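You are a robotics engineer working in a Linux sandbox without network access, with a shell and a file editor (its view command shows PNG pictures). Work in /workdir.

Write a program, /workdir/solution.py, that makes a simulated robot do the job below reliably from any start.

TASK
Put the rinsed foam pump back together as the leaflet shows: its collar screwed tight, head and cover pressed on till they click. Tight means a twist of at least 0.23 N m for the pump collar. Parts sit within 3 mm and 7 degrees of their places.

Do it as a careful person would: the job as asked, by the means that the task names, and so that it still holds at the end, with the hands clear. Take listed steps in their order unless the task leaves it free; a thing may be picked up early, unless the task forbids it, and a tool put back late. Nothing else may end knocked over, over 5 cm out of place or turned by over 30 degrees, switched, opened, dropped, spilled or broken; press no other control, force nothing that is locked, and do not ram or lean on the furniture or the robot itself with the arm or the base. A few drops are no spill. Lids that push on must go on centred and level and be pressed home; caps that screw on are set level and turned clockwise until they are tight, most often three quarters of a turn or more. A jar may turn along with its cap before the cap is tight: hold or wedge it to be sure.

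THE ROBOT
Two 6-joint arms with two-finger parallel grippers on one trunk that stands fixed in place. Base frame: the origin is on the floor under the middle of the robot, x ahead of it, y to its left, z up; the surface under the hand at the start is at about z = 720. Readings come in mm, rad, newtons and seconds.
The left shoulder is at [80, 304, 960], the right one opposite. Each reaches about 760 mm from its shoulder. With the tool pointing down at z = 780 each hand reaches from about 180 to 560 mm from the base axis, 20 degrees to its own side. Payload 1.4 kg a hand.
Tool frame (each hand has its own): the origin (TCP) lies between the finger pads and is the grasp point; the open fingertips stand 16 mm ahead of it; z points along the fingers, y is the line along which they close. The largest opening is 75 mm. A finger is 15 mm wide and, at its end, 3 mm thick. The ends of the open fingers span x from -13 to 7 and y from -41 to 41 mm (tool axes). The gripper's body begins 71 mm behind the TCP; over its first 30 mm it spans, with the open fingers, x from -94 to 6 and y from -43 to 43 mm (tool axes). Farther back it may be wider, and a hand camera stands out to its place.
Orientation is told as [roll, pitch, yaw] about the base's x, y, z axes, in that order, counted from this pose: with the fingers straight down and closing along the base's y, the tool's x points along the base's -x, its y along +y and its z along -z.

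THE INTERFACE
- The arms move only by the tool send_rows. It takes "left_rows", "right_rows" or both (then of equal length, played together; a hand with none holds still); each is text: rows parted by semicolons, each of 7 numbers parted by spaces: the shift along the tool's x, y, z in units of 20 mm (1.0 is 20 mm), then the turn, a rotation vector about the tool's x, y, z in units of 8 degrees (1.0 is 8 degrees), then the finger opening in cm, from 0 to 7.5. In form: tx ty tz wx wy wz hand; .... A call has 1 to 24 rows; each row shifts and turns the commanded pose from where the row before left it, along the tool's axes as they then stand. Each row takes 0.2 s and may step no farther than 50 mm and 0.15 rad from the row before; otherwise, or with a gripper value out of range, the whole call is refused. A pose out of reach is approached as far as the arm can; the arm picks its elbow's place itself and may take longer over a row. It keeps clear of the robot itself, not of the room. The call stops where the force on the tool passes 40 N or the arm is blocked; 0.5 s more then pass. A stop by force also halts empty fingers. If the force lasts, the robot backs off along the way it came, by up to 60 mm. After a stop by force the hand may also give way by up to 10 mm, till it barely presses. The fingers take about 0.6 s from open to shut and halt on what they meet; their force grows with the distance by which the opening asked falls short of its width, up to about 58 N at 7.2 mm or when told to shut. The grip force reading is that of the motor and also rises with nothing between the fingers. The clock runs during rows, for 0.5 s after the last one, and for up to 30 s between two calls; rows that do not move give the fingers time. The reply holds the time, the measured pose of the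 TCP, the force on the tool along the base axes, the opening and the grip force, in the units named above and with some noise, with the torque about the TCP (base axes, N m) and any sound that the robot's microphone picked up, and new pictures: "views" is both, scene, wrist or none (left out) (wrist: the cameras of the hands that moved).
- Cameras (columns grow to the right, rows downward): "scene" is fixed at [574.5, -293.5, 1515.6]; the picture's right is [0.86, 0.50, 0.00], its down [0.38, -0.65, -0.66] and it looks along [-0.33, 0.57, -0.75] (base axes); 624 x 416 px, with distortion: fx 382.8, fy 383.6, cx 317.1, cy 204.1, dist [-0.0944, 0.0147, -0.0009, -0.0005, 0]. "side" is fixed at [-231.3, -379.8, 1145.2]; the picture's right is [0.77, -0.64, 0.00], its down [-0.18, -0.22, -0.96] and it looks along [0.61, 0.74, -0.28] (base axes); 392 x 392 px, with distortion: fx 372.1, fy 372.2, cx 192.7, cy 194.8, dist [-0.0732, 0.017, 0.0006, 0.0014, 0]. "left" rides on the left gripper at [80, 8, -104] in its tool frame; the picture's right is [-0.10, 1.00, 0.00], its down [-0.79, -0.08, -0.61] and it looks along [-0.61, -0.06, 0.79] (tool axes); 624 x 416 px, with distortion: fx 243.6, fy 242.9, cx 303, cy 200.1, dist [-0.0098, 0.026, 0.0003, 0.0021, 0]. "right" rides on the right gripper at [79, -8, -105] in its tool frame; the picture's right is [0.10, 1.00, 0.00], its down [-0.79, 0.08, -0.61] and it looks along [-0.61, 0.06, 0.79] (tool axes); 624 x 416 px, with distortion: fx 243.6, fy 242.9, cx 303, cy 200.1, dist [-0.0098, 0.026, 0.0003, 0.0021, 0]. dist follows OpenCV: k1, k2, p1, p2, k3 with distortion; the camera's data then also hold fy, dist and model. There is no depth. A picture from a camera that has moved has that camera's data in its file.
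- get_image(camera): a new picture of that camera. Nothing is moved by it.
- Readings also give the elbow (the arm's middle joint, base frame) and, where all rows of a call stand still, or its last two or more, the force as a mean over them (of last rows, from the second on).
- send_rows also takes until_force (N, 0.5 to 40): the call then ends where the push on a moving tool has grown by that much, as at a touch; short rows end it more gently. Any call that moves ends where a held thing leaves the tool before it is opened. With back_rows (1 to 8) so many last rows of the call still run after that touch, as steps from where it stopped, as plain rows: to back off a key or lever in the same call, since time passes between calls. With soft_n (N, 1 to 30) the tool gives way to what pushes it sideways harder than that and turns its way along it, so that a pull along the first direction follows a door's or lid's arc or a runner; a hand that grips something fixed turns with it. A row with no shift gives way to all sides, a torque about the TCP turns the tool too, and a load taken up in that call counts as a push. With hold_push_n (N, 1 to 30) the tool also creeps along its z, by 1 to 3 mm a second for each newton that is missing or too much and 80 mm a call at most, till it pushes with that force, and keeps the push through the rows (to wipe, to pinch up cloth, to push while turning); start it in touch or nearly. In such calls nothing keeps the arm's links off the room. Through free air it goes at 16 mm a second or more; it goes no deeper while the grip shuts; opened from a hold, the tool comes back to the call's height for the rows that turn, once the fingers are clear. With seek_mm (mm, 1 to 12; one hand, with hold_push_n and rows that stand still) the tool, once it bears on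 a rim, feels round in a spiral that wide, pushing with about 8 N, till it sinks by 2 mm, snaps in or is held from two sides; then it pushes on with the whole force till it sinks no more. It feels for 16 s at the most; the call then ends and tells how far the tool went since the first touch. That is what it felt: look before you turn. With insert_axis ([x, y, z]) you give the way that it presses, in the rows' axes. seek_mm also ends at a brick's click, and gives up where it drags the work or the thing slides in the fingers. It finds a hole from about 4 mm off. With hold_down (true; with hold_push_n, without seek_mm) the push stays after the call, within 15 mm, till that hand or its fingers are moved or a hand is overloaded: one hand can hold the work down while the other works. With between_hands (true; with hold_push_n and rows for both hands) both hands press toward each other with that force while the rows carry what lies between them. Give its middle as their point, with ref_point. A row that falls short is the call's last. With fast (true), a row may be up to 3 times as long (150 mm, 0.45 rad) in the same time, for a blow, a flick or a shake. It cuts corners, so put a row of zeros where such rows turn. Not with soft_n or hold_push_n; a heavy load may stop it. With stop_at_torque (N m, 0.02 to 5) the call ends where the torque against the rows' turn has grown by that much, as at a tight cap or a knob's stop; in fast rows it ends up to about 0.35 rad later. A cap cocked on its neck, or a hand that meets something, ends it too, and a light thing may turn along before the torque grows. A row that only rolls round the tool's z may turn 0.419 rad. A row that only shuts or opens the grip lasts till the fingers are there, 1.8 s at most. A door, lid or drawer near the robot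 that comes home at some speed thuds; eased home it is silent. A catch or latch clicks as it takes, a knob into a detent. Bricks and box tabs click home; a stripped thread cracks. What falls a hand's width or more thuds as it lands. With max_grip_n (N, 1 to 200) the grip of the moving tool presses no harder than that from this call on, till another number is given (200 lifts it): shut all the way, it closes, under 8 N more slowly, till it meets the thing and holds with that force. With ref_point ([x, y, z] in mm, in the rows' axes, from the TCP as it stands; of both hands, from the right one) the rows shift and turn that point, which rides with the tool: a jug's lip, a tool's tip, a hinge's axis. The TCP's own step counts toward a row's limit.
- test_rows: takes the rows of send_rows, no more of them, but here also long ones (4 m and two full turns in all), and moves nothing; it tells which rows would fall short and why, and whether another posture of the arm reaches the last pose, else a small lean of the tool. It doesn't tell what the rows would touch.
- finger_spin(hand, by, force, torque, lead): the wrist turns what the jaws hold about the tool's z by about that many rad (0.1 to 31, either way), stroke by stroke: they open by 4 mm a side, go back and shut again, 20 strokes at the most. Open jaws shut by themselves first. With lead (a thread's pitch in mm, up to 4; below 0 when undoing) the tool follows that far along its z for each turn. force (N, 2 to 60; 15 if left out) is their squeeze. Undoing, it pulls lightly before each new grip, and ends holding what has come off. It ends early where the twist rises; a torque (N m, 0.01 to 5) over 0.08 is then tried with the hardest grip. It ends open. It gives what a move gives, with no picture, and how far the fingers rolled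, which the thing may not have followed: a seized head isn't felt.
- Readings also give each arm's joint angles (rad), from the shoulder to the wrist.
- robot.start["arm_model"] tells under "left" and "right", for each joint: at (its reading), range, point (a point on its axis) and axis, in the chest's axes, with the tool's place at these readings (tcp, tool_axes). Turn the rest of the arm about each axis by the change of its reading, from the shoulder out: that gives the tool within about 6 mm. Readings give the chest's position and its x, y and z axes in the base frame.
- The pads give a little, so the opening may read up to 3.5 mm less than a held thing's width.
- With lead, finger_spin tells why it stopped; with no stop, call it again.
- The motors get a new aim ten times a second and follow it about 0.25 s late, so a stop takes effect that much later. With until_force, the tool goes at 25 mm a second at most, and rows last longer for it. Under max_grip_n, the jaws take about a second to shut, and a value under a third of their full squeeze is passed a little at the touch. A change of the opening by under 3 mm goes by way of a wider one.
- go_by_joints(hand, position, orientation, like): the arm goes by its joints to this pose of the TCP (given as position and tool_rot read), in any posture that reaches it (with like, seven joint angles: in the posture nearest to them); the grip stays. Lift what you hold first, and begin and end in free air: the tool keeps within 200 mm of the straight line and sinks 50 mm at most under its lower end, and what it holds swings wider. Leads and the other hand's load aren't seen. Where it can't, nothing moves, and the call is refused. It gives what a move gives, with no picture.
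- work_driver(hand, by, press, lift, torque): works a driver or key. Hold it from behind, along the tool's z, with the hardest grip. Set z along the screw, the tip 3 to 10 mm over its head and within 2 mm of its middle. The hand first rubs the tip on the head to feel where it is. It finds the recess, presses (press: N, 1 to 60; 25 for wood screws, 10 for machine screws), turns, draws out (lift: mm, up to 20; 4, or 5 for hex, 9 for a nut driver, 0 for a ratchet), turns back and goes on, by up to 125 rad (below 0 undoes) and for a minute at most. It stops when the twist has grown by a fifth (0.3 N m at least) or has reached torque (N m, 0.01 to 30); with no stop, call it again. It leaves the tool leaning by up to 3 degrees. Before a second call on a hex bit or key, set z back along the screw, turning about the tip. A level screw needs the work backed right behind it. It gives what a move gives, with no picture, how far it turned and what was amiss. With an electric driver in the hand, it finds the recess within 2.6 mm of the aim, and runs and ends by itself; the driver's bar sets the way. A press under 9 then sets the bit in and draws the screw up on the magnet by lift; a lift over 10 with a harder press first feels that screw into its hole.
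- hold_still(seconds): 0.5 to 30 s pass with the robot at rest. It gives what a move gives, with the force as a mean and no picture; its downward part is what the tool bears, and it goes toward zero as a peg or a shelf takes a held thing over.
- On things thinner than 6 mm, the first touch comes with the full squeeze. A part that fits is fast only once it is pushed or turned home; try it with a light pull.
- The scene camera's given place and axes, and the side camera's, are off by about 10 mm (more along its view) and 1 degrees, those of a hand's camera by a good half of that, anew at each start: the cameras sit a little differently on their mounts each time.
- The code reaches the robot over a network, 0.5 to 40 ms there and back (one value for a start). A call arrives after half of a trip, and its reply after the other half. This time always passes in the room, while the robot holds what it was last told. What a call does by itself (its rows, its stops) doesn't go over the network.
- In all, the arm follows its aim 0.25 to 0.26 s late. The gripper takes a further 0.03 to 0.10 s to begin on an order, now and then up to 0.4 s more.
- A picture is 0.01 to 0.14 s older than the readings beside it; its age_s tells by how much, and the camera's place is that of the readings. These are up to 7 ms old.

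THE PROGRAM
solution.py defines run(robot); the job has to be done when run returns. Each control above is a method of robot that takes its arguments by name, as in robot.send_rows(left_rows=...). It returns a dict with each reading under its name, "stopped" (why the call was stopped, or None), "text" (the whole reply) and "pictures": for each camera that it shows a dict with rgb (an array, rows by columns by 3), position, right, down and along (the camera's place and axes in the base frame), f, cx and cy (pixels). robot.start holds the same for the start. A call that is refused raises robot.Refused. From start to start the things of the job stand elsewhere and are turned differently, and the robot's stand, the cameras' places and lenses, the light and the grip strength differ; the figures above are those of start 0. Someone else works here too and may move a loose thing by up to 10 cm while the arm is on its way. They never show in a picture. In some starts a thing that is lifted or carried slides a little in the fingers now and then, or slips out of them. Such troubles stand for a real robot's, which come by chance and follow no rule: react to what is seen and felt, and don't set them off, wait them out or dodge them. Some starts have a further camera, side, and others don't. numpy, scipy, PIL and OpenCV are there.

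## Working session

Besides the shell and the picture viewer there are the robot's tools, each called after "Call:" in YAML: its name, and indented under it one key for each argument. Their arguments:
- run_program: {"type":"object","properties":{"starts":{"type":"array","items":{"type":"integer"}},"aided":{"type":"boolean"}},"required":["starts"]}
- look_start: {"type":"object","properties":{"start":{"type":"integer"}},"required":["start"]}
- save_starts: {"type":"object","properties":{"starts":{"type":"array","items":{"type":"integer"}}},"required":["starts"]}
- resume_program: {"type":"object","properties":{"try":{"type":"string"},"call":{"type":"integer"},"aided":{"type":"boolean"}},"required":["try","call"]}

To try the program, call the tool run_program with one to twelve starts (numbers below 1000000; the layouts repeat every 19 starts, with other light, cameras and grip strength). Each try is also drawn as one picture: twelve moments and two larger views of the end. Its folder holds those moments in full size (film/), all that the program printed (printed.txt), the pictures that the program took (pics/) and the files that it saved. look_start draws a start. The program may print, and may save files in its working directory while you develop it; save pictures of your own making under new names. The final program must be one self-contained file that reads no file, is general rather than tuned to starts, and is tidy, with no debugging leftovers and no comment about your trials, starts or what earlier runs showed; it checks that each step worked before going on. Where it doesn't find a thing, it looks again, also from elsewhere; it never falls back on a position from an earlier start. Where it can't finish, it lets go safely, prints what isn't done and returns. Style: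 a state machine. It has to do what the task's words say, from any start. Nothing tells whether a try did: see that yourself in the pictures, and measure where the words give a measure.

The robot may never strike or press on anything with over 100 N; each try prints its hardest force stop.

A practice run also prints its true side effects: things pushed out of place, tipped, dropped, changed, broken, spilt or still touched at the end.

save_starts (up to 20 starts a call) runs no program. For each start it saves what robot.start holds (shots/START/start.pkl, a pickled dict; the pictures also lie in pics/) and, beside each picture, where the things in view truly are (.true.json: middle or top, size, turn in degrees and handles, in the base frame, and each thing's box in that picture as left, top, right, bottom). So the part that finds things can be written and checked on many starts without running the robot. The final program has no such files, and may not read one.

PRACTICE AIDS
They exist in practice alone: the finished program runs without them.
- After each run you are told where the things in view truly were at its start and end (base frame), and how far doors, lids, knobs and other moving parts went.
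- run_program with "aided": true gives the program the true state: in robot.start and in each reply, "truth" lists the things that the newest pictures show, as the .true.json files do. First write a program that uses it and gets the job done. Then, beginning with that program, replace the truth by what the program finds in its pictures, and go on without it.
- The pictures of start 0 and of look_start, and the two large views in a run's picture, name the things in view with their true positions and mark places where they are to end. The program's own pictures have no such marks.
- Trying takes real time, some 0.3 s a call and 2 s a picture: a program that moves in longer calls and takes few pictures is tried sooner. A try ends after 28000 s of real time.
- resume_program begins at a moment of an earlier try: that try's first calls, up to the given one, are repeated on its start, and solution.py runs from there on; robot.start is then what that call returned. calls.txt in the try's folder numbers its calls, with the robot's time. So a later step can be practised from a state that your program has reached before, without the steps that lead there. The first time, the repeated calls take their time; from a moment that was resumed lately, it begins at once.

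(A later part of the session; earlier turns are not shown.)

```bash
cd /workdir; cat dev/src/7_job.py | sed -n 1,520p
```

```text
# ---------------------------------------------------------------- the job

# Survey poses: x, y, z, heading, lean and roll.
SURVEY = {
    "right": [(280, 20, 940, 0.2, 0, 0), (330, 30, 950, 0.9, 0.15, 0.3), (380, 130, 990, 1.1, 0.8, 0),
              (350, -50, 940, 1.9, 0, 0), (420, -50, 940, 0.4, 0.2, 0), (300, -120, 950, 0.7, 0.3, -0.3),
              (260, -100, 940, 0.1, -0.2, 0)],
    "left": [(290, 340, 950, 0, 0, 0), (400, 330, 930, 0.3, 0.1, 0), (420, 200, 930, -0.3, 0.15, 0),
             (330, 200, 930, 0.9, 0, 0), (240, 300, 930, -0.1, -0.25, 0.3), (350, 200, 930, -1.7, 0, 0),
             (400, 130, 980, -0.5, 0.6, 0), (340, 40, 950, -0.9, 0.2, -0.3), (260, 120, 930, -0.2, -0.2, 0)]}

# Slopes and lengths of sight lines for a closer look: those preferred, then those that will do.
FROM_NEAR = ((0.7, 1.0), (190, 240)), ((0.55, 1.0, 1.35), (250, 310))
FROM_AFAR = ((0.95, 1.2), (300, 350)), ((0.85, 1.1), (200, 250)), ((0.55, 0.75), (260, 320))
FROM_ABOVE = ((1.45,), (160, 190)), ((1.35, 1.45), (250, 310))


@dataclass
class Gate:
    """A height of a part's foot at which it can catch on a rim.

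    It would with what lies tip mm over its foot, unless that is centred to within so many mm. The
    part is measured against the rim while its foot is still lead mm higher.
    """
    level: float
    within: float = 0.45
    tip: float = 0.0
    lead: float = 5.0


@dataclass
class Joint:
    """How a part goes onto the pump. Heights are those of its foot over the table.

    Past its last gate, the part is guided: it may be let go up to slack mm over its seat.
    """
    receiver: Kind
    hover: float
    gates: tuple
    slack: float = 7.0
    snaps: bool = False


JOINTS = {BARREL: Joint(BOTTLE, 140, (Gate(36, 0.8, tip=82),)),
          SPRING: Joint(BARREL, 146, (Gate(126, 2.0),)),
          PIN: Joint(BARREL, 146, (Gate(98, 0.8, lead=33),)),
          PISTON: Joint(BARREL, 146, (Gate(126),)),
          COLLAR: Joint(PISTON, 172, (Gate(127.2, tip=20.5, lead=24),), slack=7.5),
          MESH: Joint(PISTON, 166, (Gate(147.7),)),
          HEAD: Joint(MESH, 176, (Gate(158),), slack=13, snaps=True),
          COVER: Joint(COLLAR, 184, (Gate(166.4, 1.5), Gate(130)), slack=13, snaps=True)}
ON_THREAD, THREAD = 112.0, 9.5
TIGHT, PRESS = 0.45, 13.0
MOST_SETBACKS = 40


class Job:
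    """The state machine: each state is a method that returns the next one."""

    def __init__(self, robot):
        self.link = Link(robot)
        self.room = Room(np.array(robot.start["chest position"], float))
        self.arms = [Arm(self.link, self.room, name) for name in ("left", "right")]
        self.arms[0].other, self.arms[1].other = self.arms[::-1]
        self.views = [View(robot.start["pictures"][arm.name], arm) for arm in self.arms]
        self.pump, self.on_bottle, self.last_seen = [], [BOTTLE], {}
        self.surveyed = self.unchecked = self.run_down = self.twisted = self.tight = False
        self.hand, self.goal, self.nozzle, self.hold, self.sights = self.arms[0], None, None, None, []
        self.setbacks, self.jams, self.presses, self.height_error = 0, 0, 0, 0.0

    def run(self):
        state = self.survey
        while state:
            try:
                state = state()
            except Setback as setback:
                print(f"setback: {setback}")
                self.setbacks += 1
                state = self.recover if self.setbacks < MOST_SETBACKS else self.give_up

    @property
    def kind(self):
        """The part whose turn it is."""
        return next((kind for kind in SEAT if kind not in self.pump), None)

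    @property
    def carrier(self):
        return next((arm for arm in self.arms if arm.load), None)

    @property
    def spot(self):
        """Where the pump stands, or last stood."""
        return (self.room.parts[BOTTLE].middle if BOTTLE in self.room.parts else self.last_seen[BOTTLE])[:2]

    def level(self, kind):
        """How high a part's foot should be over the table for now."""
        return ON_THREAD if kind is COLLAR and not self.run_down else SEAT[kind]

    def put_pump(self, xy):
        for kind in self.pump:
            self.room.parts[kind] = standing(kind, xy, self.level(kind))

    def over_pump(self, body):
        return bool(self.pump) and norm(body.middle[:2] - self.spot) < 30 and body.middle[2] > TABLE + 60

    def choose(self):
        """Decides on the next step of the leaflet."""
        self.room.clutter = 0.0
        if self.carrier and len(self.carrier.load) > 1:
            return self.free_bottle
        if self.pump and BOTTLE not in self.room.parts:
            return self.find_pump
        if self.carrier:
            fits = self.jams < 2 and self.carrier.load[0].kind is self.kind
            return self.put_down if self.goal else self.insert if fits else self.set_aside
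        if self.unchecked:
            return self.check
        if COLLAR in self.pump and not self.tight:
            return self.check_collar if self.run_down else self.screw
        kind = self.kind
        if kind is None:
            return self.finish
        body = self.room.parts.get(kind) or self.hunt(kind)
        if kind is BOTTLE and body.upright and self.stands_well(body):
            return self.start_pump
        if (not body.upright or self.hemmed_in(body)) and not self.over_pump(body):
            seen, _ = self.study(body)
            if seen is None:
                self.lose(kind, "is not where it seemed to be")
            self.room.parts[kind] = seen
        return self.fetch

    # ------------------------------------------------------------ finding things

    def survey(self):
        """Looks over the table, calibrates the arms by what they saw, and maps the room."""
        views = self.views[:2]
        for arm in self.arms:
            arm.grip(0)
        for arm in self.arms[::-1]:
            arm.other.park()
            for *place, heading, lean, roll in SURVEY[arm.name]:
                arm.travel(np.array(place) + 8 * self.setbacks * UP, facing(heading + 0.1 * self.setbacks, lean, roll))
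                views += self.link.look(arm)
        bearings = agreeing([bearing(view, body) for view in views for body in coloured_parts(view)], 45)
        if len({kind for _, kind, _, _ in bearings} | {PIN}) < 3 or all(b[1] is not PIN for b in bearings):
            raise Setback("too few parts were seen")
        room = self.room
        room.parts = {kind: as_laid_out(kind, xy) for kind, xy in adjust(self.arms, bearings).items()}
        for view in views:
            view.place(np.zeros(3))
        rightmost = min(body.middle[1] for body in room.parts.values())
        room.blocks.update(holder=find_holder(views, room.parts[PIN]), leaflet=find_leaflet(views),
                           wall=find_wall(views), housings=find_housings(views, rightmost))
        for kind in (BOTTLE, BARREL, COLLAR, PISTON, MESH, HEAD, COVER, SPRING):
            if kind not in room.parts and (body := search(views, room, kind, WORK_AREA)):
                room.parts[kind] = body
        self.views, self.surveyed = views, True
        return self.choose

    def look_at(self, target, kinds, earlier=(), ranges=None):
        """A picture of a place where some parts may be, from another side than the earlier ones."""
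        options = []
        for rises, distances in ranges or (FROM_AFAR if kinds in ((BOTTLE,), (COVER,)) else FROM_NEAR):
            for arm in (arm for arm in self.arms if not arm.load):
                merits, tcps, rots, sights = viewpoints(arm, target, rises, distances, kinds)
                for view in earlier:
                    if view.shows(target) and norm(target - view.eye) < distances[-1] + 90:
                        merits = merits - 3 * np.maximum(sights @ unit(target - view.eye) - 0.5, 0)
                if len(merits):
                    best = merits.argmax()
                    options.append((merits[best] - 0.3 * (arm is not self.hand), arm, tcps[best], rots[best]))
            if options:
                break
        else:
            return []
        _, arm, tcp, rot = max(options, key=lambda option: option[0])
        self.make_way(arm)
        arm.grip(75)
        arm.travel(tcp, rot)
        view, = self.link.look(arm)
        align(view, self.room.blocks["holder"], target)
        return [view]

    def make_way(self, arm):
        self.hand = arm
        arm.other.park()

    def find(self, views, kind, region, expected=None):
        built = self.pump or self.on_bottle
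        top = COLLAR if COLLAR in built else BARREL
        return (kind is BOTTLE and top in built and search_neck(views, top, self.level(top), region)
                or search(views, self.room, kind, region, expected))

    def study(self, body, follow=True):
        """Looks at a part closely from two sides and finds it anew, there or where it has gone meanwhile."""
        views, level = [], TABLE + 100 if body.kind is BOTTLE and body.upright else max(body.middle[2], TABLE + 12)
        for _ in range(2):
            views += self.look_at(np.r_[body.middle[:2], level], (body.kind,), views)
        seen = self.find(views, body.kind, around(body.middle, 40 + body.kind.height / 2), body.middle)
        trace("study", views, body, seen)
        moved = follow and not seen and self.find(views[-1:], body.kind, around(body.middle, 130))
        return self.study(moved, False) if moved else (seen, views)

    def hunt(self, kind):
        """Looks for a part where it is likeliest and has been looked for least, till it is found."""
        (x0, y0), (x1, y1) = WORK_AREA
        places = grid(np.arange(x0 + 10, x1, 20), np.arange(y0 + 10, y1, 20), [TABLE + 14])
        places = places[[self.room.is_free(place, kind) for place in places]]
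        near = self.last_seen.get(kind)
        hope = np.ones(len(places)) if near is None else 0.03 + np.exp(-(norm(places[:, :2] - near[:2]) / 110) ** 2)
        views, counted = [], self.views if near is None else []
        self.room.clutter = max([kind.height if kind.stands else 2 * kind.radius]
                                + [SEAT[part] + part.height for part in self.pump if kind is BOTTLE])
        for _ in range(16):
            for view in counted:
                seen = view.shows(places) & (norm(places - view.eye) < 380) & self.room.in_sight(view.eye, places)
                hope[seen] *= 0.3
            target = places[((cdist(places, places) < 50) @ hope * hope).argmax()]
            counted = self.look_at(target, (kind,), views)
            views += counted
            hope[norm(places - target) < 30] *= 0.5
            region = around(target, 170)
            body = (self.find(counted, kind, region) or self.find(views, kind, region)) if counted else None
            trace("hunt", views, kind, target, body)
            if body:
                seen, counted = self.study(body)
                if seen:
                    self.room.parts[kind], self.room.clutter = seen, 0.0
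                    return seen
                views = list(counted)
                self.room.missed.append((kind, body.middle))
        self.setbacks += MOST_SETBACKS // 4
        self.unchecked, self.room.missed = kind is not BOTTLE, []
        raise Setback(f"the {kind.name} is nowhere to be seen")

    def lose(self, kind, why, doubt=True):
        """Forgets where a part is. One that was to be taken off the pump again is looked for there first."""
        self.unchecked |= self.over_pump(self.room.parts[kind])
        self.last_seen[kind], self.nozzle = self.room.parts.pop(kind).middle, None
        self.room.missed += [(kind, self.last_seen[kind])] * doubt
        raise Setback(f"the {kind.name} {why}")

    def find_pump(self):
        """Looks for the pump. If it has fallen over, only what the collar holds is still on it."""
        for kind in self.pump:
            self.room.parts.pop(kind, None)
        bottle = self.hunt(BOTTLE)
        if bottle.upright:
            self.put_pump(bottle.middle)
            self.tight &= MESH in self.pump or self.stands_well(bottle)
            self.twisted &= self.tight
            return self.choose
        self.on_bottle, self.pump, self.unchecked = self.pump if self.run_down else [BOTTLE], [], False
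        return self.set_aside if self.carrier else self.choose

    def outside(self):
        """The parts of the pump that can be seen from outside."""
        hidden = [SPRING, PIN] + [BARREL] * (COLLAR in self.pump) + [PISTON, MESH] * (HEAD in self.pump)
        return [self.room.parts[kind] for kind in self.pump if kind not in hidden]

    def sight_pump(self, view):
        """Finds the pump anew in a picture of the hand that is over it."""
        pump = self.outside()
        (moved,), (merit,) = likeliest([sightings(view, pump, pump, 18)], [(1,)], [(8, 8, 2)])
        trace("seen", view, pump[-1].moved(moved), pump[-1], merit)
        if merit < 0.6:
            self.lose(BOTTLE, "is not where it was")
        self.put_pump(self.spot + moved[:2])

    def compare(self, arm, extra, spread, reach):
        """The pump's outside and one more body, measured by both cameras, at the places that this arm reckons with.

        The pump may be reach mm off, and the other body by about spread (in x, y, z and rad). Unless
        the arm holds that body, it is taken to sit on the pump.
        """
        views = own, side = self.link.look(arm, arm.other)
        side.place(arm.other.offset)
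        side.mask()
        pump, tied = [body for body in self.outside() if body.kind is not extra.kind], not arm.load
        sighted = [sightings(view, group, pump + [extra], reach + 5) for view in views for group in (pump, [extra])]
        (moved, slid, off), merits = likeliest(
            sighted, [(1, 0, 0), (tied, 1, 0), (1, 0, -1), (tied, 1, -1)],
            [(reach / 2, reach / 2, 3), np.maximum(spread[:3], 1.5), [reach / 2] * 3])
        trace("merits", merits, moved, slid, off)
        if merits[0] + merits[2] < 0.5:
            self.lose(BOTTLE, "is not where it was")
        lift = moved[2] * UP
        for view, shift in ((own, -lift), (side, side.shift + off - lift)):
            view.place(shift)
            view.mask()
        bodies = [replace(body, middle=body.middle + moved - lift) for body in pump]
        bodies += [replace(extra, middle=extra.middle + tied * moved + slid - lift)]
        bodies = fit(views, bodies, [(1, 1, 0.5, 0.003)] * len(pump) + [spread], views, (3.5, 3, 2, 1.5, 1.5))
        bodies = {body.kind: body.moved(-own.shift) for body in bodies}
        trace("compare", own, side, bodies)
        arm.other.offset = side.shift - own.shift
        self.put_pump(np.mean([bodies[body.kind].middle[:2] for body in pump], 0))
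        self.height_error, self.sights = own.shift[2], views
        return bodies

    def inspect(self, kind):
        """A part of the pump as it is seen to sit, and how far that is over its seat."""
        mouth = np.r_[self.spot, TABLE + SEAT[kind] + kind.height / 2]
        if not self.hand.faces(mouth):
            self.look_at(mouth, SEAT)
        arm = self.hand
        if not arm.other.faces(mouth) or arm.other.gap < 70:
            tcp, rot = arm.pose()
            _, watch = plan_watch(arm, mouth, np.zeros(1), tcp[None, None], rot[None])
            arm.other.grip(75)
            arm.other.travel(*watch)
        seen = self.compare(arm, standing(kind, self.spot, self.level(kind)), (1, 1, 3, 0.03), 12)[kind]
        if seen.score < 0.65 and not kind.clear:
            shift = self.sights[0].shift
            pump = [body.moved(shift) for body in self.outside() if body.kind is not kind]
            leaning = search_askew(self.sights, standing(kind, self.spot, self.level(kind)).moved(shift), pump)
            leaning = self.compare(arm, leaning.moved(-shift), (2, 2, 3, 0.15), 6)[kind]
            seen = leaning if leaning.score > max(seen.score + 0.15, 0.5) else seen
        seen.middle = seen.middle + self.height_error * UP
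        trace("check", seen)
        return seen, seen.at(0)[2] - TABLE - SEAT[kind]

    def peer(self, kind):
        """The spring or the pin as it is seen to sit in the barrel from above, or None."""
        views = self.look_at(np.r_[self.spot, TABLE + 126], SEAT, ranges=FROM_ABOVE)
        if not views:
            raise Setback("there is no way to look into the barrel")
        self.sight_pump(views[0])
        body = standing(kind, self.spot, SEAT[kind])
        off = find_in_bore(views[0], refine(views, replace(self.room.parts[BARREL], floor=TABLE + 118)), kind)
        trace("peer", views[0], body, off)
        return None if off is None else replace(body, middle=body.middle + off)

    # ------------------------------------------------------------ fetching a part

    def hemmed_in(self, body):
        """Whether something taller stands right beside a part on the table."""
        return self.room.distance(body.at(body.kind.height + 25), (*SEAT, "table")) < 20

    def stands_well(self, bottle):
        xy = bottle.middle[:2]
        return (spot_merit(self.room, BOTTLE, xy[None])[0] > min(next(free_spots(self.room, BOTTLE, 1))[0] - 0.8, 0.5)
                and len(stroke_range(self.arms[0], xy)) > 35)

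    def start_pump(self):
        self.pump = list(self.on_bottle)
        self.put_pump(self.spot)
        return self.choose

    def fetch(self):
        """Picks the next part in a grip that leads to its seat or, failing that, to a better place."""
        kind = self.kind
        body, merit, grip, seat, rise = self.room.parts[kind], -np.inf, None, None, 60
        if kind is not BOTTLE:
            seat, rise = standing(kind, self.spot, SEAT[kind]), JOINTS[kind].hover - SEAT[kind]
            merit, grip, _ = best_grip(self.arms, body, [kind.pinch], [(0, seat)], rise, self.nozzle)
        self.goal = None
        pinches = kind.pinches[kind is BOTTLE and self.run_down:]
        for goals in waysides(self.arms[0], body, seat, rise) if merit < 1.5 else ():
            _, other, self.goal = best_grip(self.arms, body, pinches, goals, 60, self.nozzle)
            if grip := other or grip:
                break
        if grip is None:
            self.lose(kind, "cannot be gripped where it seems to be", doubt=False)
        trace("grip", grip, self.goal)
        self.pick(grip)
        return self.choose

    def sight_part(self, grip, level, reach):
        """The part that a hand is about to take, found anew, or placed by the cage that hides it."""
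        view, = self.link.look(grip.arm)
        kind = grip.body.kind
        body = replace(grip.body, middle=np.r_[self.room.parts[kind].middle[:2], level])
        align(view, self.room.blocks["holder"], body.middle)
        if self.room.in_sight(view.eye, body.at(grip.pinch), SEAT):
            body = locate(view, body, reach)
            trace("pick", view, body, self.room.parts[kind])
            if body.score < (0.38 if kind.pale else 0.25):
                self.lose(kind, "is not where it was")
            self.room.parts[kind] = body
        if kind is HEAD and body.upright and self.nozzle is None:
            self.nozzle = find_nozzle(view, body)
            trace("nozzle", self.nozzle)
            if abs(self.nozzle @ grip.rot[:, 1]) > 0.5:
                raise Setback("the head's nozzle would be between the fingers")
        return body.moved(-view.shift)

    def pick(self, grip):
        arm, kind, planned = grip.arm, grip.body.kind, grip.body.middle
        self.make_way(arm)
        arm.grip(grip.opening)
        first, *stops = grip.approach()
        arm.travel(grip.tcp + grip.rot @ first, grip.rot)
        for stop in (*stops, np.zeros(3)):
            seen = self.sight_part(grip, planned[2], 16 if stop.any() else 7)
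            if norm(seen.middle - planned) > 14:
                raise Setback(f"the {kind.name} has moved")
            grip = grip.on(seen)
            tcp = grip.tcp + grip.rot @ stop
            if not arm.line(tcp, grip.rot, step=8, until_force=12):
                arm.barred.append(arm.solve(grip.tcp, grip.rot))
                raise Setback(f"a finger met something at the {kind.name}")
            arm.settle(tcp, grip.rot, 0.7)
        out = np.zeros(3) if self.over_pump(seen) else way_out(self.room, self.room.parts[kind])
        arm.close_on(grip.width, kind.squeeze)
        trace("gap", arm.gap, grip.width)
        if not (max(grip.width - 4.5, 1) < arm.gap < grip.width + (10 if kind is HEAD else 5)):
            arm.grip(grip.opening)
            self.lose(kind, "is not between the fingers")
        del self.room.parts[kind]
        arm.take([grip.gripped])
        arm.load, self.nozzle, self.jams = [centred(arm.load[0], grip.pinch)], None, 0
        if out.any():
            arm.line(arm.pose()[0] + out, grip.rot, step=6)
        self.lift(arm, 50)

    def lift(self, arm, least=0):
        """Raises what a hand holds off the table or out of the pump."""
        (tcp, rot), body = arm.pose(), arm.held()[0]
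        wanted = JOINTS[body.kind].hover if body.kind in JOINTS and self.over_pump(body) else 45
        rise = max(least, TABLE + wanted - body.balls()[:, 2].min())
        if rise > 3:
            arm.line(tcp + rise * UP, rot, step=12)

    @staticmethod
    def lower(arm, tcp, rot, push, beyond):
        """Goes straight down to tcp and up to beyond mm farther, till it pushes with push newtons.

        The push is judged both by the force reading and by how far the soft arm falls short. Gives
        how far over tcp it ended.
        """
        rest, short = arm.read("ft_force")[2], 0.0
        while ((over := (arm.pose()[0] - tcp)[2]) > 0.7 - beyond
               and arm.read("ft_force")[2] - rest + 1.2 * short < 2 * push):
            goal = max(over - np.clip(over - 7, 3, 9), -beyond)
            arm.line(tcp + goal * UP, rot, step=5)
            short = max(short + (arm.pose()[0] - tcp)[2] - goal - 0.3, 0)
            trace("steer", np.r_[0, 0, tcp[2] - arm.pose()[0][2]] + [short, 0, 0], 0, arm.read("ft_force")[2] - rest)
        if short > 2:
            arm.nudge(short * UP)
        return over

    @staticmethod
    def release(arm, back=45):
        """Opens the fingers and draws them clear."""
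        arm.load = []
        arm.grip(arm.gap + (7 if arm.gap < 14 else 14))
        tcp, rot = arm.pose()
        ways = np.array([unit(UP - rot[:, 2]), UP])
        free = arm.clearance(arm.solve(tcp + back * ways, np.array([rot, rot])), without=SEAT)
        away = ways[np.minimum(free, 8).argmax()]
        arm.line(tcp + 14 * away, rot, step=5)
        arm.line(tcp + back * away, rot)

    def set_aside(self):
        """Chooses a place on the table for the held part or pump."""
        arm = self.carrier
        load = arm.load[-1]
        goals = []
        for count, places in enumerate(resting_places(self.room, load.kind), 1):
            goals += [(merit + placings(arm, load, arm.gap, goal, 60)[0].max(), goal)
                      for merit, goal in places if goal.upright or len(arm.load) == 1]
            merit, self.goal = max(goals, key=lambda option: option[0], default=(-np.inf, None))
            if count >= 4 and merit > -np.inf:
                return self.put_down
        raise Setback(f"there is no place for the {load.kind.name}")

    def put_down(self):
        """Sets the held part or pump on the table."""
        arm, goal = self.carrier, self.goal
        merits, tcps, rots = placings(arm, arm.load[-1], arm.gap, goal, 60)
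        merits -= 0.2 * np.abs(arm.solve(tcps, rots) - arm.joints()).max(1)
        if merits.max() == -np.inf:
            self.setbacks += 1
            return self.set_aside if self.setbacks < MOST_SETBACKS else self.give_up
        tcp, rot = tcps[merits.argmax()], rots[merits.argmax()]
        self.make_way(arm)
        arm.travel(tcp + 50 * UP, rot)
        arm.line(tcp + 16 * UP, rot, step=10)
        self.lower(arm, tcp, rot, 3, 14)
        if len(arm.load) > 1:
            self.put_pump(arm.held()[0].middle)
            self.release(arm)
            return self.choose
        self.room.parts[goal.kind] = replace(goal, middle=np.r_[arm.held()[0].middle[:2], goal.middle[2]])
        self.release(arm)
        view, = self.link.look(arm)
        if goal.kind is BOTTLE and goal.upright and len(self.on_bottle) > 1:
            self.start_pump()
            self.sight_pump(view)
            return self.choose
        seen = locate(view, self.room.parts[goal.kind], 12)
        trace("seen", view, seen, goal)
        if seen.score < (0.38 if goal.kind.pale else 0.25):
            self.lose(goal.kind, "did not stay as it was put")
        self.room.parts[goal.kind] = seen
        return self.start_pump if goal.kind is BOTTLE and goal.upright else self.choose

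    # ------------------------------------------------------------ putting it together

    def aim(self, arm, reach):
        """Measures the held part against the pump. Gives the point of the table under the receiving
        mouth, and the tool axes that hold the part upright."""
        kind = arm.load[0].kind
        bodies = self.compare(arm, arm.held()[0], (2.5, 2.5, 2.5, 0.04), reach)
        held, receiver = bodies[kind], bodies[JOINTS[kind].receiver]
        trace("aim", held, receiver, bodies)
        if held.score < 0.25:
            raise Setback(f"the {kind.name} is not seen in the fingers")
        arm.take([held])
        if receiver.score < 0.2 and receiver.kind is self.pump[-1] and len(self.pump) > 1 and reach > 6:
            self.pump.pop()
            self.unchecked = True
            raise Setback(f"the {receiver.kind.name} is no longer seated")
        top = receiver.kind.height
        return receiver.at(top) - (SEAT[receiver.kind] + top) * UP, swing_onto(held.axis, UP) @ arm.pose()[1]

    @staticmethod
    def carry(arm, origin, rot, level):
```

```bash
cd /workdir; cat dev/src/7_job.py | sed -n 520,830p
```

```text
    def carry(arm, origin, rot, level):
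        """Brings the held part's foot to level over origin."""
        tcp = origin + level * UP - rot @ arm.load[0].at(0)
        if not arm.line(tcp, rot, step=8, until_force=12):
            raise Setback(f"the {arm.load[0].kind.name} met something")
        arm.settle(tcp, rot, 1.5)

    @staticmethod
    def steer(arm, origin, gate, floor):
        """Edges the held part down to floor, passing the gate only when centred. False where it catches."""
        tries = stalls = 0
        while stalls < 4:
            miss = origin + (gate.level + gate.tip) * UP - arm.held()[0].at(gate.tip)
            if miss[2] > gate.level - floor:
                return True
            sink = 1.8
            if miss[2] < -0.2 and norm(miss[:2]) > gate.within and tries < 8:
                sink, tries = np.clip(-miss[2] - 1.2, -0.5, sink), tries + (miss[2] > -2.5)
            before = arm.pose()[0][2]
            arm.nudge(np.r_[0.8 * miss[:2], -sink])
            stalls = stalls + 1 if sink > 1.5 and before - arm.pose()[0][2] < 0.7 else max(stalls - 1, 0)
            trace("steer", miss, sink, arm.read("ft_force")[2])
            if arm.read("ft_force")[2] > 9:
                break
        return False

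    def seat(self, arm, origin, rot, foot, slack):
        """Takes the held part from its last gate down to foot. False where it jams over slack mm above that."""
        kind = arm.load[0].kind
        if foot > self.level(kind) + 3:
            self.carry(arm, origin, rot, foot + 4)
            self.steer(arm, origin, Gate(foot + 1), foot + 1)
            return True
        tcp = origin + self.level(kind) * UP - rot @ arm.load[0].at(0)
        self.link.snaps = self.presses = 0
        return self.lower(arm, tcp, rot, *((PRESS, 16) if JOINTS[kind].snaps else (5, 2))) < slack

    def insert(self):
        """Centres the held part on the pump and lowers it in."""
        arm = self.hand = self.carrier
        kind, joint, seat = self.kind, JOINTS[self.kind], self.level(self.kind)
        mouth = np.r_[self.spot, TABLE + SEAT[joint.receiver] + joint.receiver.height]
        (last, rot), watch = plan_insertion(arm, standing(kind, self.spot, seat), joint.hover - seat, mouth)
        foot = (last + rot @ arm.load[0].at(0))[2] - TABLE
        if not self.over_pump(arm.held()[0]):
            arm.other.park()
        arm.travel(last + (joint.hover - foot) * UP, rot)
        arm.other.grip(75)
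        arm.other.travel(*watch)
        origin, rot = self.aim(arm, 13)
        if angle_between(arm.held()[0].axis, UP) > 0.08 or kind is BARREL:
            self.carry(arm, origin, rot, joint.hover - 8)
            origin, rot = self.aim(arm, 6)
        for gate in joint.gates:
            for attempt in range(6):
                self.carry(arm, origin, rot, gate.level + gate.lead)
                origin, rot = self.aim(arm, 4)
                if gate.lead > 8:
                    self.carry(arm, origin, rot, max(gate.level, foot) + 6)
                probe = min(1.6 * gate.within, 1.4) * about(2, 2.4 * attempt)[:, 0] * (attempt > 1)
                slack = joint.slack + 1.5 * attempt
                if (self.steer(arm, origin + probe, gate, max(gate.level - 2.5, foot))
                        and (gate is not joint.gates[-1] or self.seat(arm, origin, rot, foot, slack))):
                    break
                trace("caught")
            else:
                raise Setback(f"the {kind.name} does not go in")
        self.room.parts[kind], self.unchecked = standing(kind, self.spot, seat), True
        arm.error[11] += 0.7 * self.height_error
        self.release(arm)
        return self.check

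    def check(self):
        """Sees whether the part just let go sits as it should."""
        kind, joint = self.kind, JOINTS[self.kind]
        self.room.parts[kind] = standing(kind, self.spot, self.level(kind))
        if kind in (SPRING, PIN):
            seen, high = self.peer(kind), 0.0
            askew = seen and norm(seen.middle[:2] - self.spot) > 4.5
        else:
            seen, high = self.inspect(kind)
            seen = seen if seen.score > (0.53 if kind.clear else 0.35) else None
            askew = seen and angle_between(seen.axis, UP) > 0.09
        if seen and joint.snaps and (high > 2 or not self.link.snaps) and self.presses < 3:
            return self.press
        self.unchecked = False
        if not seen:
            self.room.parts[kind] = standing(kind, self.spot)
            self.lose(kind, "is not on the pump")
        if askew or high > 2 + self.level(kind) - SEAT[kind]:
            sunk = kind.radius_at(0, 5) < joint.receiver.width_at(joint.receiver.height) / 2
            self.room.parts[kind] = replace(seen, floor=TABLE + sunk * (SEAT[joint.receiver] + joint.receiver.height))
            raise Setback(f"the {kind.name} is not seated")
        self.pump.append(kind)
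        self.put_pump(self.spot)
        self.link.snaps = self.presses = 0
        for arm in self.arms:
            arm.barred = []
        return self.choose

    def press(self):
        """Pushes the head or the cover home with the shut fingertips."""
        arm, kind = self.arms[0], self.kind
        self.presses += 1
        self.make_way(arm)
        rot = facing(np.median(stroke_range(arm, self.spot)))
        top = TABLE + SEAT[kind] + kind.height + FINGERTIP
        arm.grip(75)
        arm.travel(np.r_[self.spot, top + 25], rot)
        self.sight_pump(*self.link.look(arm))
        arm.grip(0, 20)
        arm.line(np.r_[self.spot, top + 16], rot, step=5)
        self.lower(arm, np.r_[self.spot, top], rot, PRESS + 2 * self.presses, 18)
        arm.line(np.r_[self.spot, top + 25], rot, step=10)
        arm.grip(75)
        return self.check

    # ------------------------------------------------------------ the collar

    def grip_collar(self, arm, yaw, squeeze, lean=0.0):
        tcp, rot = collar_poses(self.spot, yaw, 0, lean)
        arm.grip(72)
        arm.travel(tcp - 40 * rot[:, 2], rot)
        self.sight_pump(*self.link.look(arm))
        tcp, rot = collar_poses(self.spot, yaw, 0, lean)
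        if not arm.line(tcp, rot, step=8, until_force=12):
            raise Setback("a finger met the pump")
        arm.settle(tcp, rot)
        self.pinch_round(arm, COLLAR, squeeze)

    @staticmethod
    def pinch_round(arm, kind, squeeze):
        arm.grip(0, squeeze)
        trace("gap", arm.gap, 2 * kind.radius)
        if not -7.5 < arm.gap - 2 * kind.radius < 4:
            raise Setback(f"the {kind.name} is not between the fingers")

    def spin(self, angle, push):
        """Turns the collar, clockwise for an angle over 0, stroke by stroke with the pump pressed on the table."""
        arm = self.arms[0]
        self.make_way(arm)
        left = abs(angle)
        while left > 0:
            yaws = stroke_range(arm, self.spot)[::int(np.sign(angle))][:6 + int(left / 0.07)]
            if len(yaws) < 6:
                raise Setback("there is no room to turn the collar")
            self.grip_collar(arm, yaws[0], COLLAR.squeeze)
            for part in np.array_split(yaws[2::2], max(1, len(yaws) // 14)):
                tcp = arm.pose()[0]
                tcps = np.linspace(tcp, np.r_[self.spot, tcp[2]], len(part) + 1)[1:]
                arm.play(*forward(arm.base, arm.solve(tcps, facing(part)))[:2], hold_push_n=push)
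                trace("spun", arm.pose()[0] - np.r_[self.spot, TABLE], arm.read("ft_force"), arm.read("ft_torque")[2])
            self.put_pump(arm.pose()[0])
            self.release(arm, 40)
            left -= abs(yaws[0] - yaws[-1])

    def screw(self):
        """Runs the collar down its thread while the bottle stands on the table."""
        self.spin(THREAD + 1.5, 8)
        self.run_down = True
        self.put_pump(self.spot)
        return self.check_collar

    def check_collar(self):
        """Sees whether the collar has come all the way down, before and after it is twisted tight."""
        if self.inspect(COLLAR)[1] > 1.3:
            return self.unscrew
        self.tight = self.twisted
        return self.choose if self.tight else self.lift_pump

    def unscrew(self):
        """Turns a collar that has gone on askew off its thread, to be set on afresh."""
        self.spin(-THREAD, 2)
        self.run_down = self.twisted = False
        self.put_pump(self.spot)
        self.pump.remove(COLLAR)
        raise Setback("the collar went on askew")

    def lift_pump(self):
        """Lifts the pump by its collar, to where the other hand has room to hold the bottle."""
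        arm = self.arms[0]
        self.make_way(arm)
        hold = self.hold = plan_hold(arm, self.spot)
        if hold is None:
            raise Setback("there is no room to hold the bottle")
        self.grip_collar(arm, hold.first_yaw, 58, hold.lean)
        self.last_seen[BOTTLE] = self.room.parts[BOTTLE].middle
        arm.take([self.room.parts.pop(kind) for kind in self.pump[::-1]])
        tcp, rot = arm.pose()
        arm.line(tcp + hold.lift * UP, rot, step=12)
        arm.travel(*collar_poses(hold.xy, hold.yaw, hold.lift, hold.lean))
        return self.hold_bottle

    def hold_bottle(self):
        arm, hold = self.carrier, self.hold
        holder, pump = arm.other, [body for body in arm.held() if body.kind in (COLLAR, BOTTLE)]
        holder.grip(75)
        holder.travel(pump[-1].at(HOLD_HEIGHT) - HOLD_APPROACH * hold.rot[:, 2], hold.rot)
        view, = self.link.look(holder)
        (moved,), (merit,) = likeliest([sightings(view, pump, pump, 18)], [(1,)], [(6, 6, 6)])
        trace("hold", view, pump[-1].moved(moved), pump[-1], merit)
        if merit < 0.3:
            raise Setback("the bottle is not seen under the hand")
        tcp = pump[-1].at(HOLD_HEIGHT) + moved - 4 * hold.rot[:, 2]
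        if not holder.line(tcp, hold.rot, step=8, until_force=12):
            raise Setback("a finger met the bottle")
        holder.settle(tcp, hold.rot)
        self.pinch_round(holder, BOTTLE, 50)
        return self.tighten

    def tighten(self):
        """Twists the collar against the held bottle till both hands feel that it is tight."""
        arm = self.carrier
        holder = arm.other
        (tcp, rot), (origin, axes) = arm.pose(), holder.pose()
        start = (tcp - origin) @ axes
        for _ in range(12):
            rest, turned = arm.read("ft_torque")[2] - holder.read("ft_torque")[2], 0.0
            while turned < HOLD_TURN and not self.twisted:
                arm.twist(-0.03)
                turned += 0.03
                twist = (arm.read("ft_torque")[2] - holder.read("ft_torque")[2] - rest) / 2
                trace("twist", twist, arm, holder)
                self.twisted = twist > TIGHT
            if self.twisted:
                arm.twist(0.1)
                return self.free_bottle
            arm.grip(62)
            for _ in range(4):
                arm.twist(turned / 4)
            origin, axes = holder.pose()
            arm.settle(origin + axes @ start, rot)
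            trace("regrip", origin + axes @ start - tcp, arm.pose()[0] - tcp)
            self.pinch_round(arm, COLLAR, 58)
        raise Setback("the collar does not get tight")

    def free_bottle(self):
        """Lets go of the bottle, so that the pump can be stood back on the table."""
        arm = self.hand = self.carrier
        holder = arm.other
        arm.grip(0, 58)
        holder.grip(75)
        tcp, rot = holder.pose()
        if norm((tcp - arm.held()[-1].middle)[:2]) < HOLD_APPROACH - 10:
            holder.line(tcp - HOLD_APPROACH * rot[:, 2], rot, step=10)
        holder.park()
        return self.set_aside

    # ------------------------------------------------------------ the end, and mishaps

    def recover(self):
        """Notes what has been dropped and draws the hands clear of whatever they were at."""
        arm = self.carrier
        if arm and len(arm.load) > 1 and arm.holds():
            return self.free_bottle
        fallen = arm.held()[-1] if arm and not arm.holds() else None
        if fallen:
            self.last_seen[fallen.kind], arm.load = fallen.middle, []
            self.unchecked = fallen.kind is self.kind and self.over_pump(fallen)
        for arm in self.arms:
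            tcp, rot = arm.pose()
            free = arm.clearance(np.array([arm.joints(), arm.solve(tcp - 45 * rot[:, 2], rot)]))
            if arm.load:
                self.jams += 1
                self.lift(arm)
            elif (arm is self.hand and tcp[2] < TABLE + 190 or free[0] < 15) and free[1] > min(free[0], 0):
                arm.grip(arm.gap + 14)
                arm.line(tcp - 45 * rot[:, 2], rot, step=8)
        return self.choose if self.surveyed else self.survey

    def park(self):
        for arm in self.arms:
            arm.park()

    def finish(self):
        self.park()
        print("The pump is assembled.")

    def stow(self):
        if self.carrier and self.carrier.holds():
            self.free_bottle()
            self.set_aside()
            self.put_down()

    def let_go(self):
        """Lowers what is still held straight down till it rests, and opens the fingers."""
        if arm := self.carrier:
            tcp, rot = arm.pose()
            if arm.holds():
                self.lower(arm, tcp + (TABLE - arm.held()[-1].balls()[:, 2].min()) * UP, rot, 3, 5)
            self.release(arm)

    def give_up(self):
        """Sets down what is held, parks the hands, and says what is left."""
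        self.room.clutter = 0.0
        for step in (self.stow, self.stow, self.stow, self.let_go, self.park):
            try:
                step()
            except Setback as setback:
                print(f"setback: {setback}")
        left = [f"the {kind.name} is not fitted" for kind in SEAT if kind not in self.pump]
        left += ["the collar is not tight"] * (not self.tight)
        print("Not done:", "; ".join(left) or "the hands are not parked")


def trace(*what):
    pass


def run(robot):
    Job(robot).run()
```

```bash
cd /workdir; cat dev/wrapper.py; cat dev/devrun.py; ls runs | tail -8
```

```text
import sys; sys.path.insert(0,'/workdir/dev')
import devrun,drops
PLAN={}
def run(robot): devrun.run(robot,20,drops.dropper(PLAN))
"""Development wrapper: logs, overlays, truth."""
import os; os.environ['OMP_NUM_THREADS']=os.environ['OPENBLAS_NUM_THREADS']='1'
import re,time,pickle,traceback,resource,cv2,numpy as np; cv2.setNumThreads(1)
import pump; from pump import *
np.set_printoptions(suppress=True,linewidth=200,precision=1)
STD=re.compile(r'^(time_s|left_|right_|chest|stops so far|left joints|right joints|head pan)')
G={'n':0,'pics':0,'T':{},'job':None,'k':0,'args':None}
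class Log:
    def __init__(s,robot): s.robot=robot; s.start=robot.start; s.Refused=robot.Refused
    def send_rows(s,**kw):
        r=s.robot.send_rows(**kw); G['n']+=1; G['pics']+=len(r.get('pictures') or {})
        if r.get('pictures') and 'truth' in r: G['T']={t['name'].split()[-1]:t for t in r['truth']}
        for l in r['text'].split('\n'):
            if l.strip() and not STD.match(l) and '.png' not in l and l!='taken': print('   [%d] %s'%(G['n'],l[:200]), *([a.joints().round(2).tolist() for a in G['job'].arms] if 'reach' in l else []))
        return r
def overlay(view,bodies,half=70,sc=4):
    im=(255*np.clip(view.rgb*0.55,0,1)**0.8).astype(np.uint8)[:,:,::-1].copy()
    b=bodies[-1]; c=view.project(b.middle if len(bodies)==1 or b.kind is not BARREL else (b.middle+bodies[0].at(118))/2); half=int(max(half,1.0*243*b.kind.height/norm(b.middle-view.eye))); half=min(half,150); sc=420/(2*half)
    M=np.array([[sc,0,(half-c[0])*sc],[0,sc,(half-c[1])*sc]]); im=cv2.warpAffine(im,M,(420,420),flags=cv2.INTER_CUBIC)
    for b in bodies:
        p,_,o=view.edges_of(b,bodies); keep=view.shows(p)
        for u,oo in zip(view.project(p[keep]),o[keep]): cv2.circle(im,tuple(np.round((M@np.r_[u,1])*8).astype(int)),5,(0,0,255) if oo.any() else (0,255,0),-1,cv2.LINE_AA,3)
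    return im
def save(tag,im):
    name='%03d_%s'%(G['k'],tag); cv2.imwrite('ov/%s.jpg'%name,im); return name
PB=lambda b:(b.kind.name,b.middle,b.axis,b.floor,b.score)
def dump(hand):
    os.makedirs('ov',exist_ok=True); G['k']+=1
    job=G['job']; r=dict(job.link.reply); r['pictures']={k:{**p,'rgb':cv2.imencode('.png',p['rgb'])[1]} for k,p in r['pictures'].items()}
    pickle.dump(dict(reply=r,arms=[(a.error,a.eye,a.eye_axes,[PB(b) for b in a.load]) for a in job.arms],blocks=job.room.blocks,parts=[PB(b) for b in job.room.parts.values()],pump=[k.name for k in job.pump],run_down=job.run_down,offsets=[a.offset for a in job.arms],T=G['T'],hand=hand,args=G['args'],call=G['n']),open('ov/%03d_.pkl'%G['k'],'wb'))
def tr(name):
    t=G['T'].get(name); return t and np.array(t['centre'])
def tinfo(b):
    t=G['T'].get(b.kind.name); return t and 'T%s %s'%(b.middle-t['centre'],t['tilt']) or ''
def desc(b): return 'None' if b is None else '%s s%.2f tilt%.0f %s'%(b.middle,b.score,np.degrees(angle_between(b.axis,UP)),tinfo(b))
def trace(what,*a):
    job=G['job']
    if what!='steer' and G.get('steer'): print('    steer',' '.join(G.pop('steer')))
    if what in('pick','hold','seen'):
        view,seen,was=a[:3]; n=save(what+'_'+seen.kind.name,overlay(view,[seen])); pickle.dump((PB(seen),PB(was)),open('ov/%03d.was'%G['k'],'wb'))
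        print('  %s %s d%s s%.2f tilt%.0f'%(n,view.arm.name[0],seen.middle-was.middle,a[3] if len(a)>3 else seen.score,np.degrees(angle_between(seen.axis,UP))),tinfo(seen))
    elif what=='peer':
        view,body,off=a; print('  %s PEER'%save('peer_'+body.kind.name,overlay(view,[body])),off,tinfo(body))
    elif what=='merits': G['merits']='m'+'/'.join('%.1f'%m for m in a[0])
    elif what=='compare':
        own,side,bodies=a; bs=[b.moved(own.shift) for b in bodies.values()]; G['bodies']=bodies
        G['last']=save('cmp_'+bs[-1].kind.name,np.hstack([overlay(own,bs),overlay(side,bs)]))+' '+G['merits']
    elif what=='aim':
        held,rec,bodies=a; kind=held.kind; t,b=tr(kind.name),tr(rec.kind.name) if tr(rec.kind.name) is not None else tr('bottle'); o=rec.at(rec.kind.height)-(SEAT[rec.kind]+rec.kind.height)*UP
        print('  %s foot%.1f d%s tilt%.1f lift%.1f'%(G['last'],(held.at(0)-o)[2],(o-held.middle)[:2],np.degrees(angle_between(held.axis,UP)),job.height_error),' '.join('%s%.2f'%(k.name[:3],b.score) for k,b in bodies.items()),
              'T foot%.0f d%s tilt%s'%(t[2]-720-kind.height/2,(b-t)[:2],G['T'][kind.name]['tilt']) if t is not None and b is not None else '')
    elif what=='check':
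        body,=a; t=G['T'].get(body.kind.name)
        print('  %s CHECK %.1f tilt%.1f'%(G['last'],body.at(0)[2]-720-SEAT[body.kind],np.degrees(angle_between(body.axis,UP))),' '.join('%s%.2f'%(k.name[:3],b.score) for k,b in G['bodies'].items()),t and 'T %.1f tilt%s'%(t['centre'][2]-720-body.kind.height/2-SEAT[body.kind],t['tilt']) or '')
    elif what=='study': print('  %03d study(%d)'%(G['k'],len(a[0])),desc(a[2]))
    elif what=='hunt': print('  %03d hunt %s at'%(G['k'],a[1].name),a[2][:2],desc(a[3]),'T',tr(a[1].name))
    elif what=='grip': g=a[0]; print('  grip %s pinch%d play%d aside%d skew%.1f lean%.2f m%.1f'%(g.arm.name[0],g.pinch,g.play,g.aside,g.skew,angle_between(-g.rot[:,2],g.body.axis),g.merit),a[1] and 'goal %s %s'%(a[1].middle,a[1].axis) or '')
    elif what=='steer': G.setdefault('steer',[]).append('%.1f/%.1f/%.0f'%(norm(a[0][:2]),-a[0][2],a[2]))
    elif what=='twist': G.setdefault('steer',[]).append('%.2f(%.2f,%.2f,%.0f)'%(a[0],a[1].read('ft_torque')[2],a[2].read('ft_torque')[2],np.degrees(a[1].read('tool_rot')[2])))
    else: print(' ',what,*[np.round(x,2) if isinstance(x,(float,np.ndarray)) else x for x in a])
pump.trace=trace
def run(robot,most=10,hook=None):
    import sys; out=sys.stdout; sys.stdout=open('log.txt','w',buffering=1)
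    t0=time.time(); job=G['job']=Job(Log(robot))
    for name in 'survey find_pump fetch set_aside put_down insert check check_collar screw unscrew lift_pump hold_bottle tighten free_bottle press recover finish give_up'.split():
        if hasattr(job,name):
            def wrap(f,name=name):
                def g():
                    trace_flush(); print('%s %s call%d real%.0f sim%.0f'%(name.upper(),job.kind and job.kind.name,G['n'],time.time()-t0,job.link.reply['time_s']),flush=True)
                    return f()
                return g
            setattr(job,name,wrap(getattr(job,name)))
    look,compare=job.link.look,job.compare
    def look2(*arms):
        v=look(*arms)
        if job.surveyed: dump(arms[0].name)
        G['args']=None; return v
    def compare2(arm,extra,*a,**k): G['args']=(PB(extra),a,k); return compare(arm,extra,*a,**k)
    job.link.look,job.compare=look2,compare2
    pump.MOST_SETBACKS=most
    if hook: hook(job)
    try: job.run()
    except Exception: print(traceback.format_exc())
    print('END calls %d pics %d real %.0f cpu %.0f setbacks %d MB %d'%(G['n'],G['pics'],time.time()-t0,time.process_time(),job.setbacks,resource.getrusage(0).ru_maxrss/1000))
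    sys.stdout.close(); sys.stdout=out; L=open('log.txt').read().split('\n'); print('\n'.join([l[:90] for l in L if l.startswith(('setback','END','Not done','The pump','Traceback'))][-5:]))
def trace_flush():
    if G.get('steer'): print('    steer',' '.join(G.pop('steer')))
054_start218
054_start219
054_start220
054_start221
054_start222
054_start223
055_start219
055_start222
```

```bash
cd /workdir; grep -n "INSERT collar" runs/055_start219/log.txt | head -2; awk '/INSERT piston/{f=1} f' runs/055_start219/log.txt | cut -c1-260 | head -70; cat dev/drops.py
```

```text
121:INSERT collar call468 real1281 sim926
143:INSERT collar call567 real1556 sim1034
INSERT piston call426 real1169 sim858
  075_cmp_piston m1.7/0.7/1.4/0.7 foot151.2 d[-3.9 -1.3] tilt3.2 lift0.3 bot0.78 bar0.81 pis0.81 T foot150 d[-4. -1.] tilt2
  076_cmp_piston m1.7/0.7/1.3/0.7 foot129.3 d[0.3 1.1] tilt0.6 lift0.1 bot0.79 bar0.75 pis0.82 T foot129 d[0. 2.] tilt3
    steer 1.3/3.3/0 0.4/1.8/1 0.5/-0.2/0 1.5/-2.2/-1 0.0/13.6/0 0.2/7.5/1 0.5/5.1/1 0.7/2.6/1 1.9/1.1/2 4.5/1.0/3 6.9/0.7/4
CHECK piston call451 real1251 sim900
  077_cmp_piston m1.7/0.6/1.3/0.7 CHECK -0.4 tilt0.2 bot0.81 bar0.79 pis0.77 T -0.1 tilt0
FETCH collar call452 real1254 sim901
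  grip l pinch9 play22 aside0 skew0.0 lean0.00 m1.9 
  078_pick_collar l d[-0.1  1.3 -0.7] s0.67 tilt0 T[-4.2 -1.6 -0.6] 0
  079_pick_collar l d[ 0.6 -0.3 -1.2] s0.63 tilt0 T[-3.6 -1.8 -1.8] 0
  gap 49.4 50.8
INSERT collar call468 real1281 sim926
  080_cmp_collar m1.7/0.7/2.1/0.6 foot179.4 d[-3.6  0.6] tilt1.4 lift2.9 bot0.82 bar0.88 pis0.57 col0.86 T foot180 d[-3.  0.] tilt2
  081_cmp_collar m1.3/0.7/1.9/0.7 foot150.3 d[0.9 0.3] tilt0.1 lift2.5 bot0.78 bar0.83 pis0.86 col0.85 T foot152 d[2. 0.] tilt1
    steer 0.1/6.2/0 0.4/6.1/1 0.9/5.3/0 1.1/2.3/0 0.5/1.2/0 0.9/1.1/-1 0.5/0.4/-0 0.5/0.6/-0 0.5/0.5/0 0.3/0.7/-1 0.2/-0.5/0 0.2/-0.8/1 0.6/-1.6/1 4.0/11.3/4 7.7/11.1/6
  caught
  082_cmp_collar m1.4/0.7/1.2/0.8 foot152.1 d[-1.1  1.3] tilt0.7 lift1.9 bot0.80 bar0.64 pis0.33 col0.84 T foot154 d[-4. -1.] tilt2
    steer 0.5/5.6/5 0.8/4.7/3 0.5/4.6/5 1.2/4.1/5 0.9/3.7/6
  caught
  083_cmp_collar m1.1/0.7/1.1/0.8 foot152.5 d[1.9 0.5] tilt0.5 lift2.5 bot0.74 bar0.58 pis0.09 col0.89 T foot154 d[-4. -2.] tilt1
    steer 1.0/7.4/1 0.6/6.8/2 0.4/6.6/3 0.6/6.3/4 1.0/5.6/5 1.0/5.5/5
  caught
  084_cmp_collar m1.1/0.7/1.1/0.8 foot151.1 d[ 1.9 -1.4] tilt0.1 lift1.8 bot0.80 bar0.64 pis0.04 col0.84 T foot153 d[-4. -3.] tilt1
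    steer 4.7/7.0/11
  caught
  085_cmp_collar m1.4/0.6/1.1/0.4 foot150.1 d[-0.1  0.8] tilt2.9 lift0.1 bot0.80 bar0.70 pis0.09 col0.37 T foot154 d[-10.  -1.] tilt20
    steer 1.3/8.2/6 1.7/8.0/7 2.0/6.9/7 2.2/6.5/6 2.3/6.1/8 2.5/5.5/9 2.6/4.8/10
  caught
  086_cmp_collar m1.5/0.5/1.1/0.4 foot153.1 d[ 0.7 -0.2] tilt0.8 lift-0.4 bot0.82 bar0.72 pis0.08 col0.38 T foot156 d[-11.  -1.] tilt19
    steer 2.7/8.7/5 2.7/8.4/7 2.7/7.9/7 2.5/7.7/7 1.5/6.3/8 2.2/5.5/8 2.5/4.6/8 3.1/4.3/9 2.6/3.7/7 13.1/2.3/10
  caught
setback: the collar does not go in
RECOVER collar call566 real1549 sim1032
INSERT collar call567 real1556 sim1034
  087_cmp_collar m1.9/0.5/1.1/0.4 foot172.8 d[-0.5 -0.1] tilt0.6 lift0.6 bot0.81 bar0.83 pis0.20 col0.34 T foot175 d[-13.  -1.] tilt20
setback: the piston is no longer seated
RECOVER piston call571 real1570 sim1039
SET_ASIDE piston call571 real1570 sim1039
PUT_DOWN piston call571 real1571 sim1039
    steer 0.0/8.1/0 2.1/7.5/1 4.8/7.5/7
  088_seen_collar l d[-0.8  1.2 -0.9] s0.70 tilt0 T[-3.8 -2.8 -0.8] 0
CHECK piston call583 real1601 sim1062
  091_cmp_piston m1.3/0.4/1.4/0.5 CHECK 10.5 tilt30.3 bot0.78 bar0.90 pis0.83 T 6.9 tilt28
setback: the piston is not seated
RECOVER piston call592 real1622 sim1079
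FETCH piston call594 real1624 sim1083
  grip l pinch38 play22 aside0 skew0.0 lean0.30 m1.7 
  092_pick_piston l d[1.  0.8 0.3] s0.62 tilt30 T[-3.6 -2.8  0.7] 28
  093_pick_piston l d[ 0.9 -0.8 -0.1] s0.22 tilt30 T[-2.8 -3.6  0.6] 28
setback: the piston is not where it was
RECOVER piston call604 real1638 sim1098
CHECK piston call606 real1642 sim1101
  095_cmp_piston m1.6/0.5/1.3/0.7 CHECK 9.1 tilt27.6 bot0.78 bar0.86 pis0.86 T 6.9 tilt28
setback: the piston is not seated
RECOVER piston call610 real1654 sim1110
FETCH piston call610 real1654 sim1110
  grip l pinch38 play22 aside0 skew0.0 lean0.15 m1.7 
  096_pick_piston l d[-1.3  0.2  0.4] s0.62 tilt28 T[-5.7 -3.3 -0. ] 28
  097_pick_piston l d[-0.5  1.1  0.8] s0.16 tilt27 T[-6.1 -2.2  0.7] 28
setback: the piston is not where it was
RECOVER piston call619 real1668 sim1124
CHECK piston call621 real1670 sim1128
  099_cmp_piston m1.4/0.4/0.9/0.7 CHECK 9.5 tilt28.5 bot0.73 bar0.89 pis0.75 T 6.9 tilt28
setback: the piston is not seated
RECOVER piston call625 real1684 sim1137
FETCH piston call625 real1684 sim1137
  grip l pinch38 play22 aside0 skew0.0 lean0.30 m1.7 
  100_pick_piston l d[0. 0. 0.] s0.00 tilt28 T[-4.4 -5.2 -0.2] 28
setback: the piston is not where it was
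RECOVER piston call629 real1694 sim1146
"""Dev only: lets held things fall, the way a slip does."""
import os,re,devrun; from devrun import *
def dropper(plan):
    def hook(job):
        m=re.search(r'start(\d+)',os.getcwd()); s=int(m[1]) if m else 0
        todo=list(plan.get(s,'').split()); rng=np.random.default_rng(s); rb=job.link.robot; send=rb.send_rows; print('DROPS',s,todo)
        def send_rows(**kw):
            arm=job.carrier; key=arm and arm.name+'_rows'
            name=arm and ('pump' if len(arm.load)>1 else arm.load[0].kind.name)
            if name in todo and key in kw and len(kw)==1:
                rows=kw[key].split(';')
                if len(rows)>4 and (rng.random()<0.45 or G.get('skipped')):
                    todo.remove(name); G['skipped']=False; n=rng.integers(2,len(rows)+1); gap=arm.gap
                    send(**{key:';'.join(rows[:n])}); send(**{key:'0 0 0 0 0 0 %.2f'%min(7.5,gap/10+0.9)}); send(**{key:';'.join(['0 0 0 0 0 0 %.2f'%min(7.5,gap/10+0.9)]*3)})
                    r=send(**{key:'0 0 0 0 0 0 0'}); print('DROPPED',name,'row',n,'of',len(rows),'at',np.round(r[arm.name+'_position']),'gap',r[arm.name+'_finger_gap']); return r
                G['skipped']=len(rows)>4
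            return send(**kw)
        rb.send_rows=send_rows
        steer=job.steer
        def steer2(arm,origin,gate,floor):
            key='askew-'+arm.load[0].kind.name
            if key in todo:
                todo.remove(key); off={'piston':3,'collar':3,'mesh':1.5,'head':2.5,'barrel':2,'cover':3,'pin':2,'spring':4}[key[6:]]
                arm.nudge(np.r_[(origin-arm.held()[0].at(0))[:2]+off*about(2,s)[:2,0],-1]); gap=arm.gap; k=arm.name+'_rows'
                send(**{k:'0 0 0 0 0 0 %.2f'%min(7.5,gap/10+1.4)}); send(**{k:';'.join(['0 0 0 0 0 0 %.2f'%min(7.5,gap/10+1.4)]*3)})
                job.link.reply=send(**{k:'0 0 0 0 0 0 %.2f'%min(7.5,gap/10+1.4)}); arm.held_gap=200; arm.opening=arm.gap; print('LET FALL',key)
                raise Setback('left the fingers (forced)')
            return steer(arm,origin,gate,floor)
        job.steer=steer2
        if 'shift' in todo:
            ins=job.insert
            def insert():
                if 'shift' in todo and job.kind is PISTON:
                    todo.remove('shift'); xy=max((job.spot+70*about(2,a)[:2,0] for a in circle(12)),key=lambda p:spot_merit(job.room,BOTTLE,p[None])[0]+0*p[0]); print('SHIFTED',job.spot,xy); job.put_pump(xy)
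                return ins()
            job.insert=insert
    return hook
```

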